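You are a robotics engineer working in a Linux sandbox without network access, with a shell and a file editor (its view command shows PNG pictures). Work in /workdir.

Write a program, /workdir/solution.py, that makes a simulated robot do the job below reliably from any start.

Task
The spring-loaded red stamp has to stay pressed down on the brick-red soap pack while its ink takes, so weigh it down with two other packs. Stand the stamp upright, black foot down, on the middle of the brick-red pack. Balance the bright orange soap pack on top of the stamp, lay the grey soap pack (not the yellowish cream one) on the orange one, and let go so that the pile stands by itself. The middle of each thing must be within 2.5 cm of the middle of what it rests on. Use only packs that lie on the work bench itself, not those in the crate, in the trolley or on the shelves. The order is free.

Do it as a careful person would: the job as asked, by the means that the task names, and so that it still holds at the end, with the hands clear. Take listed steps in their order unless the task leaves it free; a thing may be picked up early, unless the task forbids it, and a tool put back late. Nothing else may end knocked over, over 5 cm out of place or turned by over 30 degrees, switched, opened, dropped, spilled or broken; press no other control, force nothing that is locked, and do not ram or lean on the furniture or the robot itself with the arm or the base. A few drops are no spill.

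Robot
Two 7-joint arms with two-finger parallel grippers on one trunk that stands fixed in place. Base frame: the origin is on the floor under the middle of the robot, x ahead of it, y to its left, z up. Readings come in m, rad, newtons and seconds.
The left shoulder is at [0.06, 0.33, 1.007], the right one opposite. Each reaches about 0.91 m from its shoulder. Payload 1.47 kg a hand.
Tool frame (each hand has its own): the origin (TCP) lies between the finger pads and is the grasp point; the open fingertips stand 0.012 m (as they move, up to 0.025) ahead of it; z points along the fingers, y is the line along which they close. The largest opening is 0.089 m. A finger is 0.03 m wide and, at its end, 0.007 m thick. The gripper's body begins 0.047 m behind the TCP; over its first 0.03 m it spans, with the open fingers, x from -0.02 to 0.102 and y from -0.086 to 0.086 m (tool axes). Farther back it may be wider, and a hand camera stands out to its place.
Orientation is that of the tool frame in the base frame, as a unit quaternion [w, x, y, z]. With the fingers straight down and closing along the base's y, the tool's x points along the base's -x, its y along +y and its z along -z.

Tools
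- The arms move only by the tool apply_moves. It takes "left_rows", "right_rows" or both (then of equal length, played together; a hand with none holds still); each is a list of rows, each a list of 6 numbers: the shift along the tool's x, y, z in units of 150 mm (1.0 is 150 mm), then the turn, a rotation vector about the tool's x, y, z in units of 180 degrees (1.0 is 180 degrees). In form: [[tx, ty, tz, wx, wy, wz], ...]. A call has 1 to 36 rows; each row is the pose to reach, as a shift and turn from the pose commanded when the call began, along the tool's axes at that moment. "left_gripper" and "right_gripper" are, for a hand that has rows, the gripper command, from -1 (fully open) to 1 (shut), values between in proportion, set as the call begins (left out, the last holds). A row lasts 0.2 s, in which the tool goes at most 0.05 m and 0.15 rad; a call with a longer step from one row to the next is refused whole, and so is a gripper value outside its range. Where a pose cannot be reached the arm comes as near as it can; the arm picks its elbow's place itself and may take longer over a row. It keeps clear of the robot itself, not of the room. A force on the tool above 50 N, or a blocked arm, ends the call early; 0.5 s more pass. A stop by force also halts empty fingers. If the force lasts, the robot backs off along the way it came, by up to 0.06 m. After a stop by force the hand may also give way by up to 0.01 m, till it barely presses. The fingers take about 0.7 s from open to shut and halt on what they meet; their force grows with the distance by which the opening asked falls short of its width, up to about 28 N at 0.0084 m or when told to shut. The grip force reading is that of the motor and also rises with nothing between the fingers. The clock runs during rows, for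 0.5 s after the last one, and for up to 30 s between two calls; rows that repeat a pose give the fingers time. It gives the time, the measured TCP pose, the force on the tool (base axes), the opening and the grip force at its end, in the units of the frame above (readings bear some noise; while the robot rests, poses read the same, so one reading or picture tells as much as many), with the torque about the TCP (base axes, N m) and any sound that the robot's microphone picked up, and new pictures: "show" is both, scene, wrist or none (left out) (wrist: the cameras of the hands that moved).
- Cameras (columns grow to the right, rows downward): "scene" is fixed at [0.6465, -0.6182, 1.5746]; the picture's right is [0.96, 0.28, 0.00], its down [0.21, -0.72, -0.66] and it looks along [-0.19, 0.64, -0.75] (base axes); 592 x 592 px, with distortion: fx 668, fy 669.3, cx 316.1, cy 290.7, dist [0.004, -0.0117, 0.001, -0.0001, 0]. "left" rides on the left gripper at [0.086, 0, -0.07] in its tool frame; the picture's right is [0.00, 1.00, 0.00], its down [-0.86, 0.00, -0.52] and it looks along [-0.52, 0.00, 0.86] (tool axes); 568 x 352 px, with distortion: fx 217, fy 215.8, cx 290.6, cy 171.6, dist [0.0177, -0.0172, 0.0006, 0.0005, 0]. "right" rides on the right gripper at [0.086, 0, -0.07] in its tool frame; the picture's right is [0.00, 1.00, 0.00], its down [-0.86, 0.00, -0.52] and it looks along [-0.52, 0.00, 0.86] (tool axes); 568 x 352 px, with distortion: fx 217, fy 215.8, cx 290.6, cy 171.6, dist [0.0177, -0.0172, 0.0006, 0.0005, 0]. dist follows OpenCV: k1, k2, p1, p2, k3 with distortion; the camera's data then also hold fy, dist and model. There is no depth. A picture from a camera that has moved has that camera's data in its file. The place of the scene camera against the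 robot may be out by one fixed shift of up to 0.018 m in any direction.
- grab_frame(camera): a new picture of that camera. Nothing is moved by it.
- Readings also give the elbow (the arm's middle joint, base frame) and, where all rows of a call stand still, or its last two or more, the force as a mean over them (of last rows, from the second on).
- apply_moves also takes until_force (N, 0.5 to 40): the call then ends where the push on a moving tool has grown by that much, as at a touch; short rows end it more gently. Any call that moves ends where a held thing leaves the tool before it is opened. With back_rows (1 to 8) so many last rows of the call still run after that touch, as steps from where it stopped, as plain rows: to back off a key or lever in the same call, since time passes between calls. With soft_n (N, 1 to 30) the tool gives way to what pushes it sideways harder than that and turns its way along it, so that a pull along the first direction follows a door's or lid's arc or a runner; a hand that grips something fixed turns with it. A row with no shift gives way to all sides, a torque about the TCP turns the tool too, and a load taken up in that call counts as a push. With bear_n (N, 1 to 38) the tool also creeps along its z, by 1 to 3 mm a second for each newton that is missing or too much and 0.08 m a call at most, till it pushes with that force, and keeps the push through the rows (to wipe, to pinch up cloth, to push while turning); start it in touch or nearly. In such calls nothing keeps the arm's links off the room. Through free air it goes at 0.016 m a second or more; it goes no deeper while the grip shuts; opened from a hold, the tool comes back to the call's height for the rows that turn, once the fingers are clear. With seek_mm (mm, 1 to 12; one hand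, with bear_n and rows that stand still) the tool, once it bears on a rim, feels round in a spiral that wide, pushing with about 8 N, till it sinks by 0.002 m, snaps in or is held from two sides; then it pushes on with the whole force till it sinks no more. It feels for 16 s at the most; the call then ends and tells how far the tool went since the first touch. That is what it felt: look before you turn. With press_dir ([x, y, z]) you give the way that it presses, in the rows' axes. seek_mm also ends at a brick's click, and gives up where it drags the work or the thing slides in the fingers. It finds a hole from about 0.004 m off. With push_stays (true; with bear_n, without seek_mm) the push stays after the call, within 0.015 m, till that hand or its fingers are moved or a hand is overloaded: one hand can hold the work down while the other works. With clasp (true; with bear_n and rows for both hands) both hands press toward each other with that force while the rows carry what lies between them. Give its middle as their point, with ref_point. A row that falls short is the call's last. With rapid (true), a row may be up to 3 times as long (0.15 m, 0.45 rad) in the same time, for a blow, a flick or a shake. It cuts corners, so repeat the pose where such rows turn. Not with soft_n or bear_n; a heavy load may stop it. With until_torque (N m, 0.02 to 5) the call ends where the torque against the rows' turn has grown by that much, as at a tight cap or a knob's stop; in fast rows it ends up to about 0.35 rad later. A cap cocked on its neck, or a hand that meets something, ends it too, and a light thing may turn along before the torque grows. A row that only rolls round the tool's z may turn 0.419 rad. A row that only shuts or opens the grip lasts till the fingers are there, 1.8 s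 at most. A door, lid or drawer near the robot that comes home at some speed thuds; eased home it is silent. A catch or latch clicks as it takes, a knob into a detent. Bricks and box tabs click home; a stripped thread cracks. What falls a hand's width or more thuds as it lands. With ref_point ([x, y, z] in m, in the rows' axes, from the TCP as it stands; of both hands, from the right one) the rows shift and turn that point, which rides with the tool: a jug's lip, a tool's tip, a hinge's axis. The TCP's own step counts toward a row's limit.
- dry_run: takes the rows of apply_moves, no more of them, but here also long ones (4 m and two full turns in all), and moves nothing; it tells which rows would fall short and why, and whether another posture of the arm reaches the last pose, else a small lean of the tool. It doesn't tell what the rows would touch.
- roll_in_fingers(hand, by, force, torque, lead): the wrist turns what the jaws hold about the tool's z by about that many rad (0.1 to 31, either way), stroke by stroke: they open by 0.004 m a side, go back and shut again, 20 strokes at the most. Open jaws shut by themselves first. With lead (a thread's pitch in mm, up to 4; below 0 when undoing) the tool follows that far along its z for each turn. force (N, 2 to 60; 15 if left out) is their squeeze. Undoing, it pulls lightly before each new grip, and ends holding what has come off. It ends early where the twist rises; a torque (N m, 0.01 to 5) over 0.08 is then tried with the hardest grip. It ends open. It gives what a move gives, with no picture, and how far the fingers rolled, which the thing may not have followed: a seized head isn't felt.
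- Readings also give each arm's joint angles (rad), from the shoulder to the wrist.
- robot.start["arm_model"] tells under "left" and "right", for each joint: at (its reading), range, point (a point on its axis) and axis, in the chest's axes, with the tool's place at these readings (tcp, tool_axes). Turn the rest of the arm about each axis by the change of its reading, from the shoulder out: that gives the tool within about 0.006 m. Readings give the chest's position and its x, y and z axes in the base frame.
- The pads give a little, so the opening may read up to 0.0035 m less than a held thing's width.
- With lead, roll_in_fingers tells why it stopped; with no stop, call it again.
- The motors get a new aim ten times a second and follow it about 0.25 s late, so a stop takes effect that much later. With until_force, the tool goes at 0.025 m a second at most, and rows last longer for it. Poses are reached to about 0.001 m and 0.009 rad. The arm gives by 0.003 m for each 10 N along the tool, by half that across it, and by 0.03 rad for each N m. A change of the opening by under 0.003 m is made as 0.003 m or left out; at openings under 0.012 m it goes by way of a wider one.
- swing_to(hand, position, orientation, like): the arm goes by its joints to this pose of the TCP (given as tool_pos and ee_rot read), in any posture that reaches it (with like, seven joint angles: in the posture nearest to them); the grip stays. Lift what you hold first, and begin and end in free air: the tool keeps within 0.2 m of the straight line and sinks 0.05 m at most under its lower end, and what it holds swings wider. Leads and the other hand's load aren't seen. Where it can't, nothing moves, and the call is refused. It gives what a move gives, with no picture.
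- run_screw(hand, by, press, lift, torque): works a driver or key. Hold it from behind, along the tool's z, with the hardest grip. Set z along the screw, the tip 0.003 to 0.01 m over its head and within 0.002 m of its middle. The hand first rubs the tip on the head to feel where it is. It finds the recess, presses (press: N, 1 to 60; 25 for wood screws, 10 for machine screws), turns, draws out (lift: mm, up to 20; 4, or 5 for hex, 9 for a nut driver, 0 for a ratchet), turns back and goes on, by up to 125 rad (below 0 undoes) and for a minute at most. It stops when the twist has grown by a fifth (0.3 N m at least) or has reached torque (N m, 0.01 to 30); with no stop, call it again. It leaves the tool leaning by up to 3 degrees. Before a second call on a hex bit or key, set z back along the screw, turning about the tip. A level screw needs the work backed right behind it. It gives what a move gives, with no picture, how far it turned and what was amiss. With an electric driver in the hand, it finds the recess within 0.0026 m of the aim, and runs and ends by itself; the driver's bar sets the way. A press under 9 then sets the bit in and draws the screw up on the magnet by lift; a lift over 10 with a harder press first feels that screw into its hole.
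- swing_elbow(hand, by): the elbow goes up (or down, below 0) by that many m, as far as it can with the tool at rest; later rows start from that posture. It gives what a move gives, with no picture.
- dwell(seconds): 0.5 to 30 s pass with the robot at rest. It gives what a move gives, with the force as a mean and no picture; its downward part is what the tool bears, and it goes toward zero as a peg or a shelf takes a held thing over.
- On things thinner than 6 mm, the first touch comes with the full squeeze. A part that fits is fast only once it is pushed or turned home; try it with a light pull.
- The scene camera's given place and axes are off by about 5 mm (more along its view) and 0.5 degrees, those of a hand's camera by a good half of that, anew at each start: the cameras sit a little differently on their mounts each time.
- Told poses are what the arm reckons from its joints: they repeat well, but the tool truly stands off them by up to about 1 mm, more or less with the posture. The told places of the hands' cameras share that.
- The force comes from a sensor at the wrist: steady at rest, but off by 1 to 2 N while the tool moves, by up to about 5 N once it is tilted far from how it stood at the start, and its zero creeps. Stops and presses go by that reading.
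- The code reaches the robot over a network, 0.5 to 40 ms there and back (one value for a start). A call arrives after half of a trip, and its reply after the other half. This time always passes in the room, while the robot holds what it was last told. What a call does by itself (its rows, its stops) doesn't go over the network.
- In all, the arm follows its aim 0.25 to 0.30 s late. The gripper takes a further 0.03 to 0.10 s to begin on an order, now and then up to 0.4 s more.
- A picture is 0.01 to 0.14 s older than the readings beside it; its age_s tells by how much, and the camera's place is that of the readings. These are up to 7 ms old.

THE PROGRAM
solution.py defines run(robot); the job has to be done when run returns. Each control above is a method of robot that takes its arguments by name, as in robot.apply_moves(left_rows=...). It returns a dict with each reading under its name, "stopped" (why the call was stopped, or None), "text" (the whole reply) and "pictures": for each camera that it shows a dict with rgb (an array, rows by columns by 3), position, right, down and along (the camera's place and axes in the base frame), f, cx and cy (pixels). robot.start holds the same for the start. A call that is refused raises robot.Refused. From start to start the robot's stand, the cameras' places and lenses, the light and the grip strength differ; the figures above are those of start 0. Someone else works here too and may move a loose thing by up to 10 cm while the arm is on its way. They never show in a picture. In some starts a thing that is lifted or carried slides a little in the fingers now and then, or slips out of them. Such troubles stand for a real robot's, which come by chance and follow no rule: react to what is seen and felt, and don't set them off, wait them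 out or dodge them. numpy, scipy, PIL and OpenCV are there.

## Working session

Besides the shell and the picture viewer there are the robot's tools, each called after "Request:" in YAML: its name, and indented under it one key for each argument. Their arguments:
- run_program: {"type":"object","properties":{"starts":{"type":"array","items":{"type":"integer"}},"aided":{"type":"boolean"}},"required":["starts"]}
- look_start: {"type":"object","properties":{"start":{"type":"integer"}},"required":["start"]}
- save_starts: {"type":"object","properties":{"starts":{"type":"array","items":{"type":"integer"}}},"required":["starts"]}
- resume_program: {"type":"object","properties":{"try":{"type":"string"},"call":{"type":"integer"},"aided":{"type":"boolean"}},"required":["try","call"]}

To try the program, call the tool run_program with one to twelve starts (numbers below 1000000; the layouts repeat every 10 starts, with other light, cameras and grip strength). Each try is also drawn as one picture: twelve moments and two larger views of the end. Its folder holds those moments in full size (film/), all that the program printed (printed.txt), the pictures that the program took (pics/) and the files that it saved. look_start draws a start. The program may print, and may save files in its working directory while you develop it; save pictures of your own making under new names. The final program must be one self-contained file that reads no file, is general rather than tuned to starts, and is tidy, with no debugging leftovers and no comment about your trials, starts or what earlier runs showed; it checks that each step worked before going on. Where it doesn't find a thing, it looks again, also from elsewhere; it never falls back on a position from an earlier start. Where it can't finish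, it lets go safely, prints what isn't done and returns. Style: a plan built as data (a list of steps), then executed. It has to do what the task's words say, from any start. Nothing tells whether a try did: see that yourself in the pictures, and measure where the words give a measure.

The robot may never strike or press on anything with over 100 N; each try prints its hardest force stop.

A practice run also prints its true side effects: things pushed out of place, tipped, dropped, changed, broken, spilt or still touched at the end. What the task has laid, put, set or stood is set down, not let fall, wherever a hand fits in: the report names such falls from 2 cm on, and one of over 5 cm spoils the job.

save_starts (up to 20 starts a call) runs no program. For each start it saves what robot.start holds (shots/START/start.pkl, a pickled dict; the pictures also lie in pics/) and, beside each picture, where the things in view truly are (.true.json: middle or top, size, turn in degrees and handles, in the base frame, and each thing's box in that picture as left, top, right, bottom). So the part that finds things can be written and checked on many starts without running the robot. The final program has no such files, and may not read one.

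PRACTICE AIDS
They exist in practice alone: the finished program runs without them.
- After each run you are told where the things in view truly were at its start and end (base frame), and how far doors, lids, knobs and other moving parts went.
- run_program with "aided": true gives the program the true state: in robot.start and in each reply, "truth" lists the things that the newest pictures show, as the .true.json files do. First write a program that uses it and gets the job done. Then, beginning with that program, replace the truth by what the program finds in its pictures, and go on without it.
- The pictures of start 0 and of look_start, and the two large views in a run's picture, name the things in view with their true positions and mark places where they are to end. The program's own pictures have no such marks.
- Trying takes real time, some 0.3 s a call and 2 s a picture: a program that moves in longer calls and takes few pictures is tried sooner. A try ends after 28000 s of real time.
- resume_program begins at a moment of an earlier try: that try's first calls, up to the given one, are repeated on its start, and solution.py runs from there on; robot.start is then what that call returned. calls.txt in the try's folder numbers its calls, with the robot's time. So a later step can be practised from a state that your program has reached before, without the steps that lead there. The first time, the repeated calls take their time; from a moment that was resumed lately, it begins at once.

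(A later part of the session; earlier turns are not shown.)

```bash
cd /workdir && wc -l dev/*.py solution.py && sed -n 1,330p dev/core.py
```

```text
   200 dev/aided.py
    39 dev/base.py
    32 dev/cases.py
    42 dev/colstat.py
  1076 dev/core.py
   909 dev/core_v1.py
  1021 dev/core_v2.py
    13 dev/cues.py
    69 dev/debug.py
     8 dev/ed.py
    39 dev/evalfit.py
    31 dev/evalheld.py
    47 dev/evalvis.py
    27 dev/exp_drag.py
    35 dev/exp_shape.py
    16 dev/faces.py
    19 dev/faces2.py
    17 dev/held.py
    40 dev/lib.py
     8 dev/look1.py
    14 dev/mont.py
    28 dev/rect.py
    16 dev/showlog.py
    43 dev/simplan.py
    51 dev/sizes.py
    36 dev/tips.py
   174 dev/vis.py
    16 dev/yaws.py
  1090 solution.py
  5156 total
"""Stand the stamp on the brick-red pack and weigh it down with the orange and the grey pack.

The things are found by fitting box models to colour masks from the two hand cameras. From what
is seen, a plan is built as a list of steps and then executed, each step being checked by sight
and touch. After a setback the robot lets go safely, looks again and builds a new plan.

Poses are 4 x 4 matrices in the base frame. A thing's x runs along its length, its z upward.
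"""
import functools
import itertools
from collections import namedtuple

import cv2
import numpy as np
from scipy.ndimage import map_coordinates
from scipy.spatial.transform import Rotation

# ---------------------------------------------------------------------------------- the job

Step = namedtuple("Step", "thing base")
BENCH = "bench"
PILE = [Step("stamp", "brick"), Step("orange", "stamp"), Step("grey", "orange")]

# A part is a box of one colour, `rise` above the thing's middle; the parts are listed from the top down.
Part = namedtuple("Part", "colour size rise", defaults=(0.0,))
# `label_tint` is how much bluer than the wrapper the labels on a pack's top are.
Kind = namedtuple("Kind", "size grip_axes parts label_tint", defaults=(None,))
KINDS = {
    "brick": Kind((0.138, 0.081, 0.056), (1, 2), [Part("brick", (0.135, 0.078, 0.054))]),
    "orange": Kind((0.145, 0.076, 0.056), (1, 2), [Part("orange", (0.142, 0.073, 0.054))], 0.35),
    "grey": Kind((0.132, 0.072, 0.059), (1, 2), [Part("grey", (0.129, 0.069, 0.057))], -0.045),
    "stamp": Kind((0.064, 0.036, 0.076), (1, 0), [Part("red", (0.060, 0.034, 0.036), 0.017),
                                                  Part("black", (0.057, 0.029, 0.036), -0.020)]),
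}
TITLES = {"brick": "the brick-red pack", "orange": "the orange pack", "grey": "the grey pack",
          "stamp": "the stamp", BENCH: "the bench"}

CENTRED = 0.014          # largest measured offset of a thing from the middle of its base
CLEARANCE = 0.042        # kept under the hand and its load on the way
CLUTTER_HEIGHT = 0.06    # allowed for the other things on the bench
MAX_SETBACKS = 6
MAX_SEARCHES = 3         # for a thing that can't be found

# -------------------------------------------------------------------------------- the robot

SIDES = {"left": 1, "right": -1}
SHOULDERS = {hand: np.array([0.06, 0.33 * side, 1.007]) for hand, side in SIDES.items()}
OTHER = {"left": "right", "right": "left"}
FULL_OPENING = 0.0888
CAMERA_TILT = 0.545      # between a hand camera's line of sight and the fingers
ROWS_PER_CALL = 22
FINGERTIP = np.array([[15, 8, -2], [15, 8, 12], [15, 3, 12], [13, 1, 12],
                      [-13, 1, 12], [-15, 1, 10], [-15, 1, -2]]) / 1000
WORK_AREA = np.mgrid[0.40:0.90:0.01, -0.65:0.65:0.01].transpose(1, 2, 0)
WORK_MIDDLE = np.array([0.60, 0.0])
USUAL_BENCH_HEIGHT = 0.85

UP = np.array([0.0, 0.0, 1.0])
CORNERS = np.array(list(itertools.product((-0.5, 0.5), repeat=3)))
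EDGES = np.array([(k, k | bit) for k in range(8) for bit in (1, 2, 4) if not k & bit])
FINGERS_DOWN = np.diag([1.0, -1.0, -1.0])
YW = 0.3
RNG = np.random.default_rng(0)


class Setback(Exception):
    """Something didn't go as planned; the robot has to look again."""


# --------------------------------------------------------------------------------- geometry

def pose_of(turn, place):
    turn, place = np.asarray(turn), np.asarray(place)
    pose = np.zeros(np.broadcast_shapes(turn.shape[:-2], place.shape[:-1]) + (4, 4))
    pose[..., :3, :3], pose[..., :3, 3], pose[..., 3, 3] = turn, place, 1.0
    return pose


def shifted(pose, shift):
    return pose_of(pose[..., :3, :3], pose[..., :3, 3] + shift)


def placed(pose, points):
    return points @ np.swapaxes(pose[..., :3, :3], -1, -2) + pose[..., None, :3, 3]


def turned(axis, angles):
    return Rotation.from_rotvec(np.multiply.outer(angles, np.eye(3)[axis])).as_matrix()


def wrapped(angle, period=2 * np.pi):
    return (angle + period / 2) % period - period / 2


def difference(a, b):
    """Distance and angle between two poses."""
    turn = Rotation.from_matrix(a[:3, :3].T @ b[:3, :3])
    return np.linalg.norm(a[:3, 3] - b[:3, 3]), turn.magnitude()


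def yaw_of(pose):
    return np.arctan2(pose[1, 0], pose[0, 0])


def box_points(low, high, pitch=0.012):
    """Points all over the surface of a box."""
    lines = [np.linspace(a, b, int(np.ceil(abs(b - a) / pitch)) + 1) for a, b in zip(low, high)]
    grid = np.stack(np.meshgrid(*lines), -1).reshape(-1, 3)
    return grid[(np.isclose(grid, low) | np.isclose(grid, high)).any(1)]


def thing_points(name):
    half = np.array(KINDS[name].size) / 2
    return box_points(-half, half)


def part_corners(part):
    return CORNERS * part.size + part.rise * UP


def half_height(name, pose):
    return np.abs(pose[..., 2, :3]) @ KINDS[name].size / 2


def way_out(name, pose, points, direction, margin):
    """How far points must go along `direction` to get past the thing; -inf if it isn't in the way."""
    local = (points - pose[:3, 3]) @ pose[:3, :3]
    along = direction @ pose[:3, :3] + 1e-9
    half = (np.array(KINDS[name].size) / 2 + margin) * np.sign(along)
    entry, leave = ((-half - local) / along).max(-1), ((half - local) / along).min(-1)
    return np.where(entry < leave, leave, -np.inf).max(-1)


def best_step(merit, spread, rounds=14, count=120):
    """The step, of about the size `spread`, with the highest merit (cross-entropy search)."""
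    mean, cover = np.zeros(len(spread)), np.diag(np.square(spread))
    for _ in range(rounds):
        steps = RNG.multivariate_normal(mean, cover, count)
        best = steps[np.argsort(-merit(steps))[:count // 7]]
        cover = 0.25 * cover + 0.75 * (best - mean).T @ (best - mean) / len(best)
        mean = best.mean(0)
    return mean


# ------------------------------------------------------------------------ shape of the arms

def tool_turn(heading, roll, lean):
    """`heading` is where the camera side faces; with `lean` > 0 the fingers point that way too."""
    angles = np.stack(np.broadcast_arrays(heading, roll, -lean), -1)
    return Rotation.from_euler("ZXY", angles).as_matrix() @ FINGERS_DOWN


def bearing(hand, pose):
    offset = pose[..., :3, 3] - SHOULDERS[hand]
    return np.arctan2(offset[..., 1], offset[..., 0])


def tool_angles(hand, pose):
    """Heading, roll and lean, the heading taken so that the wrist is least wound up."""
    closing = -pose[..., :3, 1]
    heading = np.arctan2(-closing[..., 0], closing[..., 1])
    heading = bearing(hand, pose) + wrapped(heading - bearing(hand, pose))
    roll = np.arcsin(np.clip(closing[..., 2], -1, 1))
    return np.array([heading, roll, np.arctan2(pose[..., 2, 0], -pose[..., 2, 2])])


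def spare_reach(hand, pose):
    along = pose[..., :3, 2]
    wrist = pose[..., :3, 3] - 0.247 * along - SHOULDERS[hand]
    axial = (wrist * along).sum(-1)
    radial = np.linalg.norm(wrist - axial[..., None] * along, axis=-1)
    return 0.649 - np.hypot(axial, radial - 0.076)


def strain(hand, pose):
    """How awkward it is to work at a tool pose; inf if it can't be done."""
    heading, roll, lean = tool_angles(hand, pose)
    winding = np.abs(heading - bearing(hand, pose))
    spare = np.minimum(spare_reach(hand, pose), spare_reach(hand, shifted(pose, 0.08 * UP)))
    cost = 0.5 * np.abs(lean - 0.35) + 0.1 * winding + np.abs(roll) + 8 * np.maximum(0.05 - spare, 0)
    possible = (spare > 0.012) & (winding < 2.7) & (np.abs(roll) < 1.05) & (np.abs(lean - 0.4) < 1.1)
    return np.where(possible, cost, np.inf)


def approach(pose):
    """The most upward way along which a thing can leave the open fingers."""
    closing = pose[:3, 1]
    return (UP - closing * closing[2]) / np.sqrt(1 - closing[2] ** 2)


def between(hand, start, end, pace=0.03):
    """Tool poses, one a row, that ease from `start` to `end`."""
    first, last = tool_angles(hand, start), tool_angles(hand, end)
    shift = end[:3, 3] - start[:3, 3]
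    count = int(max(np.linalg.norm(shift) / pace, np.linalg.norm(last - first) / 0.085)) + 1
    share = (1 - np.cos(np.pi * np.arange(1, count + 1) / count))[:, None] / 2
    return pose_of(tool_turn(*(first + share * (last - first)).T), start[:3, 3] + share * shift)


def hand_boxes(opening):
    """The black and the white parts of a hand, as pairs of corners in the tool frame."""
    gap = opening / 2
    ahead = 0.013 * np.sqrt(max(0.0, 1 - opening / FULL_OPENING))
    black = [((-0.016, gap, ahead - 0.030), (0.016, gap + 0.014, ahead + 0.013)),
             ((-0.014, gap, -0.048), (0.014, gap + 0.030, 2 * ahead - 0.036)),
             ((-0.008, 0.050, -0.088), (0.008, 0.056 + 0.7 * gap, ahead - 0.048))]
    black += [((low[0], -high[1], low[2]), (high[0], -low[1], high[2])) for low, high in black]
    black += [((-0.056, -0.020, -0.130), (-0.026, 0.020, -0.078)),
              ((0.072, -0.016, -0.105), (0.112, 0.016, -0.058))]
    white = [((-0.022, -0.050, -0.080), (0.031, 0.050, -0.045)),
             ((-0.030, -0.052, -0.150), (0.036, 0.052, -0.080)),
             ((-0.050, -0.050, -0.300), (0.050, 0.050, -0.150))]
    return black, white


@functools.cache
def hand_points(*openings):
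    boxes = {box for opening in openings for group in hand_boxes(opening) for box in group}
    return np.concatenate([box_points(*box, pitch=0.018) for box in boxes])


# ----------------------------------------------------------------------------------- seeing

def morph(mask, operation, radius):
    disc = cv2.getStructuringElement(cv2.MORPH_ELLIPSE, (2 * radius + 1, 2 * radius + 1))
    return cv2.morphologyEx(mask.astype(np.uint8), operation, disc) > 0


def blur(image, width):
    return cv2.GaussianBlur(image, (0, 0), width)


class View:
    """A picture without its distortion, and what each pixel says about each colour."""

    def __init__(self, picture):
        lens = np.array([[picture["f"], 0, picture["cx"]],
                         [0, picture.get("fy", picture["f"]), picture["cy"]], [0, 0, 1]])
        self.shape = picture["rgb"].shape[:2]
        self.place = np.array(picture["position"])
        self.matrix = lens @ np.array([picture["right"], picture["down"], picture["along"]])
        maps = cv2.initUndistortRectifyMap(lens, np.array(picture.get("dist", np.zeros(5))), None,
                                           lens, self.shape[::-1], cv2.CV_32FC1)
        self.rgb = cv2.remap(picture["rgb"].astype(np.float32), *maps, cv2.INTER_LINEAR,
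                             borderMode=cv2.BORDER_REPLICATE)
        self.log = np.log(blur(self.rgb, 0.8) + 8)

    def depth(self, points):
        return (points - self.place) @ self.matrix[2]

    def project(self, points):
        seen = (points - self.place) @ self.matrix.T
        return seen[..., :2] / np.maximum(seen[..., 2:], 0.01)

    def sample(self, image, points):
        return map_coordinates(image, np.moveaxis(self.project(points)[..., ::-1], -1, 0), order=1)

    def outline(self, points):
        mask = np.zeros(self.shape, np.uint8)
        points = points[self.depth(points) > 0.025]
        if len(points):
            cv2.fillConvexPoly(mask, cv2.convexHull(self.project(points).round().astype(np.int32)), 1)
        return mask > 0

    def mount_error(self, tool, opening):
        """How far the camera sits from its told place (tool axes), judged by the fingertips."""
        line = np.concatenate([np.linspace(a, b, 8) for a, b in zip(FINGERTIP, FINGERTIP[1:])])
        outward = 0.08 * (line - [0, 0.0045, 0])
        rims = np.array([line + outward, line - outward]) + [0, opening / 2, 0]
        rims = np.concatenate([rims, rims * [1, -1, 1]], 1)
        light = blur(np.sqrt(self.rgb.mean(2)), 1.0)

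        def contrast(errors):
            outside, inside = self.sample(light, placed(tool, rims[:, None] - errors[:, None]))
            return (outside - inside).mean(1)

        return best_step(contrast, [0.003] * 3, count=300)

    def bench_colour(self, bench_points):
        colours = np.stack([self.sample(self.log[..., k], bench_points) for k in range(3)], -1)
        colours = colours[colours.min(1) > 0]
        light = colours.mean(1, keepdims=True)
        bright = light[:, 0] > np.percentile(light, 80) - 0.3
        return np.median((colours - light)[bright], 0) + np.median(light[bright])

    def hands_in(self, hands, light, chroma):
        """Masks of the hands and of the shade under them."""
        black, white = np.zeros((2,) + self.shape, bool)
        for tool, opening in hands:
            for mask, boxes in zip((black, white), hand_boxes(opening)):
                for box in boxes:
                    mask |= self.outline(placed(tool, box_points(*box)))
        dull = morph((light < -0.8) & (chroma < 0.2) | (light < -1.2), cv2.MORPH_DILATE, 1)
        in_sight = morph(black, cv2.MORPH_DILATE, 8) & dull | morph(white, cv2.MORPH_DILATE, 4) & (chroma < 0.15)
        return in_sight, (cv2.distanceTransform(np.uint8(~white), cv2.DIST_L2, 3) < 80) & (light < -0.2)

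    def classify(self, bench_colour, hands):
        """Colours are taken relative to the bench, which cancels the light and the colour cast."""
        log = self.log - bench_colour
        red, blue, light = log[..., 0] - log[..., 1], log[..., 2] - log[..., 1], log.max(2)
        hue, chroma = np.degrees(np.arctan2(blue, red)), np.hypot(red, blue)
        bluish = blur(blue - red, 1.0) > 0.02
        detail = blur(np.abs(blur(log.mean(2), 0.7) - blur(log.mean(2), 2.0)), 1.0)
        self.hands, shade = self.hands_in(hands, light, chroma)
        smooth = morph((detail < 0.008) & (chroma < 0.12) & (light > -0.6) & ~self.hands, cv2.MORPH_OPEN, 3)
        smooth &= ~bluish & ~shade
        share = blur(smooth.astype(float), 3)
        backdrop = blur(log * smooth[..., None], 3) / (share[..., None] + 1e-6)
        plain = smooth | morph((share > 0.01) & (np.abs(log - backdrop).max(2) < 0.14), cv2.MORPH_OPEN, 1)
        self.bare = smooth & (chroma < 0.035) & (light < 0.17)
        masks = {
            "red": (np.abs(hue) < 9) & (chroma > 0.35),
            "brick": (hue < -10) & (hue > -34) & (chroma > 0.2),
            "orange": (hue < -42) & (hue > -76) & (chroma > 0.24),
            "grey": bluish & (chroma < 0.075) & (light > -0.85) & (light < 0.1) & ~plain,
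            "black": ((light < -0.55 + 0.15 * bluish) & (chroma < 0.12) | (light < -1.1) & (chroma < 0.4)) & ~plain,
        }
        pale = morph(~plain & ~self.hands & (chroma < 0.2) & (light > -1.3), cv2.MORPH_OPEN, 2)
        self.masks, self.sums = {}, {}
        for colour, mask in masks.items():
            mask = morph(mask & ~self.hands, cv2.MORPH_OPEN, 1)
            self.masks[colour] = morph(mask, cv2.MORPH_CLOSE, 6)
            labels = pale & morph(mask, cv2.MORPH_DILATE, 14) & (colour not in ("red", "black"))
            weight = np.select([mask, plain & ~self.masks[colour], self.masks[colour], labels], [1.0, -1.0, 0.7, 0.3], -0.1)
            self.sums[colour] = cv2.integral(weight)

    def patterns(self):
        """The fine detail in brightness and in redness, with the hands left out."""
        clear = ~morph(self.hands, cv2.MORPH_DILATE, 2)
        images = (self.log.mean(2), self.log[..., 0] - self.log[..., 1])
```

```bash
cd /workdir && sed -n 330,700p dev/core.py
```

```text
        images = (self.log.mean(2), self.log[..., 0] - self.log[..., 1])
        means = [[blur(image * clear, width) / (blur(1.0 * clear, width) + 1e-6) for width in (2.5, 10)]
                 for image in images]
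        return [(fine - coarse) * clear for fine, coarse in means]

    def total(self, colour, left, right, top, bottom):
        """Sums of the colour's pixel weights over rectangles."""
        corners = np.array([[bottom, top, bottom, top], [right, right, left, left]]) + 0.5
        sums = map_coordinates(self.sums[colour], corners, order=1, mode="nearest")
        return sums[0] - sums[1] - sums[2] + sums[3]

    def evidence_near(self, part, points):
        u, v = self.project(points).T
        half = np.linalg.norm(self.matrix[0]) * np.median(part.size) / 4 / np.maximum(self.depth(points), 0.1)
        return self.total(part.colour, u - half, u + half, v - half, v + half) / half ** 2

    def evidence(self, part, poses):
        """For each pose, the sum of the pixel weights inside the part's outline."""
        corners = self.project(placed(poses, part_corners(part)))
        rows = corners[..., 1]
        low, high = rows.min(1, keepdims=True), rows.max(1, keepdims=True)
        cuts = np.sort(np.c_[rows, low + (high - low) * np.linspace(0.1, 0.9, 9)], 1)
        middle = (cuts[:, 1:, None] + cuts[:, :-1, None]) / 2
        a, b = corners[:, None, EDGES[:, 0]], corners[:, None, EDGES[:, 1]]
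        share = (middle - a[..., 1]) / (b[..., 1] - a[..., 1] + 1e-9)
        crossing = a[..., 0] + share * (b[..., 0] - a[..., 0])
        missed = np.abs(share - 0.5) > 0.5
        left = np.where(missed, 1e5, crossing).min(2)
        right = np.maximum(np.where(missed, -1e5, crossing).max(2), left)
        return self.total(part.colour, left, right, cuts[:, :-1], cuts[:, 1:]).sum(1)


def score(name, poses, views):
    return sum(view.evidence(part, poses) for view in views for part in KINDS[name].parts)


def best_pose(merit, pose, spread, axes=np.eye(3)):
    """The best pose near `pose`; `spread` gives the freedom to shift along and turn about `axes`."""
    def stepped(steps):
        turns = Rotation.from_rotvec(steps[:, 3:] @ axes.T).as_matrix()
        return pose_of(turns @ pose[:3, :3], pose[:3, 3] + steps[:, :3] @ axes.T)

    return stepped(best_step(lambda steps: merit(stepped(steps)), spread)[None])[0]


def refine(name, pose, views, spread, axes=np.eye(3)):
    return best_pose(lambda poses: score(name, poses, views), pose, spread, axes)


def is_there(name, pose, views, others, share=0.55):
    """Whether the thing's colours fill this share of its outline, as far as nothing else hides it."""
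    found = expected = 0
    for view in views:
        hidden = view.hands.copy()
        for other, other_pose in others.items():
            if other != name and difference(other_pose, pose)[0] > 0.03 and \
                    np.linalg.norm(other_pose[:3, 3] - view.place) < np.linalg.norm(pose[:3, 3] - view.place):
                hidden |= view.outline(placed(other_pose, CORNERS * KINDS[other].size))
        for part in KINDS[name].parts:
            inside = view.outline(placed(pose, part_corners(part))) & ~hidden
            found += (inside & view.masks[part.colour]).sum()
            expected += inside.sum()
            hidden |= inside
    return found > max(share * expected, 80)


def find(name, views, points):
    """The best fit near any of the points, lying on a face unless a tilt fits clearly better."""
    part = KINDS[name].parts[0]
    points = points[np.argsort(-sum(view.evidence_near(part, points) for view in views))[:20]]

    def best_with(rests, spread):
        turns = (turned(2, np.arange(0, 2 * np.pi, np.pi / 8))[:, None] @ rests).reshape(-1, 1, 3, 3)
        seeds = pose_of(turns, points - part.rise * turns[..., 2]).reshape(-1, 4, 4)
        pose = refine(name, seeds[np.argmax(score(name, seeds, views))], views, spread)
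        return refine(name, pose, views, np.array(spread) / 3)

    level, loose = [0.01] * 3 + [0, 0, 0.2], [0.01] * 3 + [0.25] * 3
    fits = [(1.0, best_with(np.eye(3)[None], level))]
    fits += [(0.97, best_with(turned(axis, [angle]), level))
             for axis, angle in ((0, np.pi / 2), (1, np.pi / 2), (0, np.pi))]
    fits += [(0.95, best_with(turned(axis, angles), loose)) for axis, angles in ((0, [0.5, 1.0]), (1, [0.4, 1.1]))]
    pose = max(fits, key=lambda fit: fit[0] * score(name, fit[1][None], views)[0])[1]
    if KINDS[name].label_tint and (pose[2, 2] < -0.7 or pose[2, 2] < 0.7 and label_vote(name, pose, views) < 0):
        return pose @ pose_of(turned(0, np.pi), np.zeros(3))
    return pose


def label_vote(name, pose, views):
    """Above zero if a pack's labels are on the face that its z points to, below if on the opposite one."""
    kind = KINDS[name]
    along = np.outer([-1, 1], np.linspace(0.33, 0.46, 6)).ravel()
    strips = [list(itertools.product(along, across, [0.5])) for across in ((-0.12, -0.04, 0.04, 0.12),
                                                                           (-0.38, -0.32, 0.32, 0.38))]
    vote = 0.0
    for view in views:
        sight = (view.place - pose[:3, 3]) @ pose[:3, :3]
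        side = np.sign(sight[2])
        points = placed(pose, np.array(strips) * kind.size * [1, 1, side])
        labels, wrapper = np.median(view.sample(view.log[..., 2] - view.log[..., 0], points), 1)
        in_sight = view.sample(view.masks[kind.parts[0].colour].astype(float), points).mean() ** 4
        area = max(abs(sight[2]) - kind.size[2] / 2, 0) / np.linalg.norm(sight) ** 3
        vote += side * area * in_sight * (np.clip((labels - wrapper) / kind.label_tint, 0, 1) - 0.4)
    return vote


def track(name, pose, views):
    """The best fit of a thing that lies as before but may have been slid along."""
    shifts = np.mgrid[-0.12:0.121:0.02, -0.12:0.121:0.02, 0:1].reshape(3, -1).T
    seeds = shifted(pose, shifts)
    pose = refine(name, seeds[np.argmax(score(name, seeds, views))], views, [0.008, 0.008, 0, 0, 0, 0.15])
    return refine(name, pose, views, [0.002, 0.002, 0, 0, 0, 0.03])


# -------------------------------------------------------------------------------- the scene

class Scene:
    """Where the things are, and where the bench has been seen to be bare."""

    def __init__(self):
        self.poses = {}
        self.bench = None
        self.front = 0.0
        self.bare = np.zeros(WORK_AREA.shape[:2], bool)

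    def bench_height(self):
        return USUAL_BENCH_HEIGHT if self.bench is None else self.bench

    def bench_points(self):
        return np.dstack([WORK_AREA, np.full(self.bare.shape, self.bench_height())])

    def search_points(self):
        """Points low over the whole bench, and higher up where the pile stands."""
        spots = self.bench_points()[::2, ::2].reshape(-1, 3)
        on_pile = spots[np.linalg.norm(spots[:, :2] - self.middle(), axis=1) < 0.12]
        return np.concatenate([(spots if rise < 0.1 else on_pile) + rise * UP for rise in np.arange(0.0, 0.24, 0.015)])

    def update(self, views):
        fits = {name: find(name, views, self.search_points()) for name in KINDS}
        self.poses = {name: pose for name, pose in fits.items() if is_there(name, pose, views, fits)}
        self.poses = {name: pose for name, pose in self.poses.items() if not self.floats(name)}
        self.infer_hidden_stamp()
        if self.bench is None and not self.missing():
            self.bench = np.median([self.bottom(name) for name in KINDS])
            self.front = min(placed(pose, thing_points(name))[:, 0].min() for name, pose in self.poses.items())
        for view in views:
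            self.bare |= view.sample(view.bare.astype(float), self.bench_points()) > 0.5
        for name in self.poses:
            self.bare |= self.footprint(name, 0.02)

    def floats(self, name):
        """Whether the thing would hang in the air, as a look-alike in the background seems to."""
        near = [np.linalg.norm((pose - self.poses[name])[:2, 3]) < 0.1 for pose in self.poses.values()]
        return sum(near) < 2 and self.bottom(name) > self.top(BENCH) + 0.085

    def infer_hidden_stamp(self):
        """The orange pack hides the stamp, but nothing else can hold it level at that height."""
        if "brick" in self.poses and "orange" in self.poses:
            brick, orange = self.poses["brick"], self.poses["orange"]
            gap = self.bottom("orange") - self.top("brick")
            if orange[2, 2] > 0.98 and 0.052 < gap < 0.088 and np.linalg.norm((orange - brick)[:2, 3]) < 0.05:
                self.poses["stamp"] = shifted(brick, (half_height("brick", brick) + gap / 2) * UP)

    def missing(self):
        return [name for name in KINDS if name not in self.poses]

    def middle(self):
        return self.poses["brick"][:2, 3] if "brick" in self.poses else WORK_MIDDLE

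    def top(self, name):
        if name == BENCH:
            return self.bench_height()
        return self.poses[name][2, 3] + half_height(name, self.poses[name])

    def bottom(self, name):
        return self.poses[name][2, 3] - half_height(name, self.poses[name])

    def holds(self, step):
        """Whether the thing stands upright on its base, and on the middle of it."""
        if step.thing not in self.poses or step.base not in [BENCH, *self.poses]:
            return False
        pose = self.poses[step.thing]
        if pose[2, 2] < np.cos(0.15) or abs(self.bottom(step.thing) - self.top(step.base)) > 0.018:
            return False
        return step.base == BENCH or np.linalg.norm((pose - self.poses[step.base])[:2, 3]) < CENTRED

    def unfinished(self):
        return list(itertools.dropwhile(self.holds, PILE))

    def strays(self):
        """Things that are neither in the pile nor upright on the bench, the highest first."""
        names = [step.thing for step in self.unfinished()
                 if step.thing in self.poses and not self.holds(Step(step.thing, BENCH))]
        return sorted(names, key=lambda name: -self.poses[name][2, 3])

    def way_out(self, points, direction, margin, but=None):
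        ways = [way_out(name, pose, points, direction, margin) for name, pose in self.poses.items() if name != but]
        return np.max(ways + [np.full(points.shape[:-2], -np.inf)], 0)

    def has_room(self, tool, points, but):
        """Whether the hand can come down to this pose without touching the bench or another thing."""
        points = placed(tool, points)
        return points[:, 2].min() > self.top(BENCH) + 0.003 and self.way_out(points, approach(tool), 0.005, but) <= 0

    def footprint(self, name, margin):
        return way_out(name, self.poses[name], self.bench_points()[..., None, :], UP, margin) > 0

    def room(self, name):
        """For each spot of the work area, the distance to whatever would be in the thing's way."""
        free = morph(self.bare, cv2.MORPH_CLOSE, 2) & (WORK_AREA[..., 0] > self.front - 0.02)
        for other in self.poses.keys() - {name}:
            free &= ~self.footprint(other, 0.02)
        return 0.01 * cv2.distanceTransform(np.pad(free, 1).astype(np.uint8), cv2.DIST_L2, 5)[1:-1, 1:-1]

    def free_spots(self, name):
        """A few places on the bench, near the thing, with room for it and for the hand."""
        spots = WORK_AREA[(self.room(name) > 0.085) & (np.linalg.norm(WORK_AREA - self.middle(), axis=2) > 0.19)]
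        chosen = []
        for spot in sorted(spots, key=lambda spot: np.linalg.norm(spot - self.poses[name][:2, 3]) + 2 * spot[0]):
            if len(chosen) < 8 and all(np.linalg.norm(spot - other) > 0.07 for other in chosen):
                chosen.append(spot)
        return np.reshape(chosen, (-1, 2))

    def way_to_the_open(self, name):
        """The short shift along the bench that gives the thing most room."""
        shifts = 0.05 * turned(2, np.arange(0, 2 * np.pi, np.pi / 8))[:, :, 0]
        spots = placed(shifted(self.poses[name], shifts), thing_points(name))[..., :2]
        room = map_coordinates(self.room(name), np.moveaxis(spots - WORK_AREA[0, 0], -1, 0) / 0.01, order=1)
        return shifts[np.argmax(np.sqrt(np.minimum(room, 0.06)).mean(1) - 0.2 * shifts[:, 0])]

    def goals(self, step):
        """Poses in which the thing may be set down, and a cost for each.

        On the bench, a thing that can't be turned upright in one go may rest on an end or a side.
        """
        yaws = np.arange(-np.pi, np.pi, np.pi / 12)
        askew = np.abs(wrapped(yaws, np.pi))
        if step.base == BENCH:
            now, spots = self.poses[step.thing], self.free_spots(step.thing)
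            rests = np.r_[[np.eye(3)], turned(1, -np.pi / 2) @ turned(2, np.arange(4) * np.pi / 2)]
            turns = turned(2, yaws) @ rests[:, None]
            as_now = (np.abs(turns[..., 2, :] @ now[2, :3]) > 0.9) & (turns[..., 2] @ now[:3, 2] > 0.6)
            costs = np.r_[[0.2 * askew], np.array([[5], [10], [5], [10]]) + YW * np.abs(yaws) + 4 * as_now[1:]]
            costs = costs + 3 * np.linalg.norm(spots - now[:2, 3], axis=1)[:, None, None]
        else:
            spots = self.poses[step.base][None, :2, 3]
            turns, costs = turned(2, yaws + yaw_of(self.poses[step.base])), 0.8 * askew
        poses = pose_of(turns.reshape(-1, 3, 3), np.c_[spots, np.zeros(len(spots))][:, None]).reshape(-1, 4, 4)
        poses[:, 2, 3] = self.top(step.base) + half_height(step.thing, poses)
        return poses, costs.ravel()


def build_plan(scene):
    """The steps that lead from this scene to the finished pile."""
    return [Step(name, BENCH) for name in scene.strays()] + scene.unfinished()


# ----------------------------------------------------------------------------------- grips

# `tool` is the tool pose in the thing's frame, `depth` how far the TCP lies below the thing's top.
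Grip = namedtuple("Grip", "tool width opening depth cost")


def grips(name, pose):
    kind = KINDS[name]
    part = kind.parts[-1 if pose[2, 2] < -0.7 else 0]
    for (rank, axis), sign in itertools.product(enumerate(kind.grip_axes), (1, -1)):
        closing = sign * pose[:3, axis]
        if abs(closing[2]) > 0.8:
            continue
        width = part.size[axis] + 0.003
        up = approach(pose_of(np.tile(closing[:, None], 3), np.zeros(3)))
        level = np.c_[np.cross(up, closing), closing, -up]
        half = np.abs(up @ pose[:3, :3]) @ part.size / 2
        for lean, share in itertools.product(np.arange(-0.6, 1.45, 0.12), (0.9, 0.5, 0.0)):
            place = pose[:3, 3] + part.rise * pose[:3, 2] + (1 - share) * half * up
            tool = np.linalg.inv(pose) @ pose_of(level @ turned(1, lean), place)
            yield Grip(tool, width, min(width + 0.02, FULL_OPENING), share * half, 0.5 * rank + 2 * (0.9 - share))


def can_grip(scene, name, grip):
    pose = scene.poses[name]
    tool = pose @ grip.tool
    open_hand = placed(tool, hand_points(grip.opening))
    return (way_out(name, pose, open_hand, approach(tool), 0.003) <= 0
            and scene.has_room(tool, hand_points(grip.opening, grip.width), name))


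def goal_costs(scene, hand, grip, goals, costs):
    """`costs` plus the trouble of reaching each goal with this grip; inf where that can't be done."""
    tools = goals @ grip.tool
    lowest = (tools[:, 2, :3] @ hand_points(grip.opening, grip.width).T).min(1) + tools[:, 2, 3]
    gap = lowest - scene.top(BENCH)
    lever = np.linalg.norm((tools - goals)[:, :2, 3], axis=1)
    return np.where(gap > 0.003, costs + strain(hand, tools) + 40 * lever + 60 * np.maximum(0.015 - gap, 0), np.inf)


def best_goal(scene, hand, name, grip, goals, costs):
    """The easiest goal with room for the hand, or None."""
    costs = goal_costs(scene, hand, grip, goals, costs)
    for k in np.argsort(costs)[:40]:
        if np.isfinite(costs[k]) and scene.has_room(goals[k] @ grip.tool, hand_points(grip.opening, grip.width), name):
            return goals[k]
    return None


def ways_to_do(scene, step, variety):
    """Hand, grip and goal for a step, the easiest first; `variety` shuffles the near ties."""
    pose = scene.poses[step.thing]
    goals, costs = scene.goals(step)
    options = []
    for hand, grip in itertools.product(SIDES, grips(step.thing, pose)):
        cost = grip.cost + strain(hand, pose @ grip.tool) + variety * RNG.random()
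        if np.isfinite(cost):
            options.append((cost + goal_costs(scene, hand, grip, goals, costs).min(initial=np.inf), hand, grip))
    for cost, hand, grip in sorted(options, key=lambda option: option[0]):
        if np.isfinite(cost) and can_grip(scene, step.thing, grip):
            goal = best_goal(scene, hand, step.thing, grip, goals, costs)
            if goal is not None:
                yield hand, grip, goal


def ways_to_drag(scene, name, shift):
    """Hand and tool pose, the easiest first, for shut fingers that press on the thing and follow `shift`."""
    pose = scene.poses[name]
    middle = pose[:3, 3] + KINDS[name].parts[0].rise * pose[:3, 2]
    top = middle + way_out(name, pose, middle[None], UP, 0.0) * UP
    options = []
    for hand, heading, lean in itertools.product(SIDES, np.arange(-np.pi, np.pi, np.pi / 6), (0.15, 0.35, 0.55)):
        turn = tool_turn(heading, 0.0, lean)
        tool = pose_of(turn, top - turn @ [-0.008, 0.0, 0.026])
        ends = [tool, shifted(tool, shift)]
        if all(scene.has_room(end, hand_points(0.0), name) for end in ends):
            options.append((sum(strain(hand, end) for end in ends), hand, tool))
    return [option[1:] for option in sorted(options, key=lambda option: option[0]) if np.isfinite(option[0])]


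# --------------------------------------------------------------------------------- the arms

class Arms:
    """The robot's controls, in terms of tool poses."""

    def __init__(self, robot):
        self.robot = robot
        self.reading = dict(robot.start)

    def call(self, control, **arguments):
        try:
            reply = getattr(self.robot, control)(**arguments)
        except self.robot.Refused as refusal:
            raise Setback(f"the robot refused a move ({refusal})") from refusal
        self.reading.update(reply)
        return reply

    def pose(self, hand):
        w, x, y, z = self.reading[f"{hand}_ee_rot"]
        return pose_of(Rotation.from_quat([x, y, z, w]).as_matrix(), self.reading[f"{hand}_tool_pos"])

    def opening(self, hand):
        return self.reading[f"{hand}_gripper_width"]

    def upward_force(self, hand):
        return self.call("dwell", seconds=0.5)[f"{hand}_ft_force"][2]

    def picture(self, hand):
        return self.call("grab_frame", camera=hand)["pictures"][hand]

    def rows(self, hand, poses):
        local = np.linalg.inv(self.pose(hand)) @ poses
        turns = Rotation.from_matrix(local[:, :3, :3]).as_rotvec()
        return {f"{hand}_rows": np.c_[local[:, :3, 3] / 0.15, turns / np.pi].tolist()}
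```

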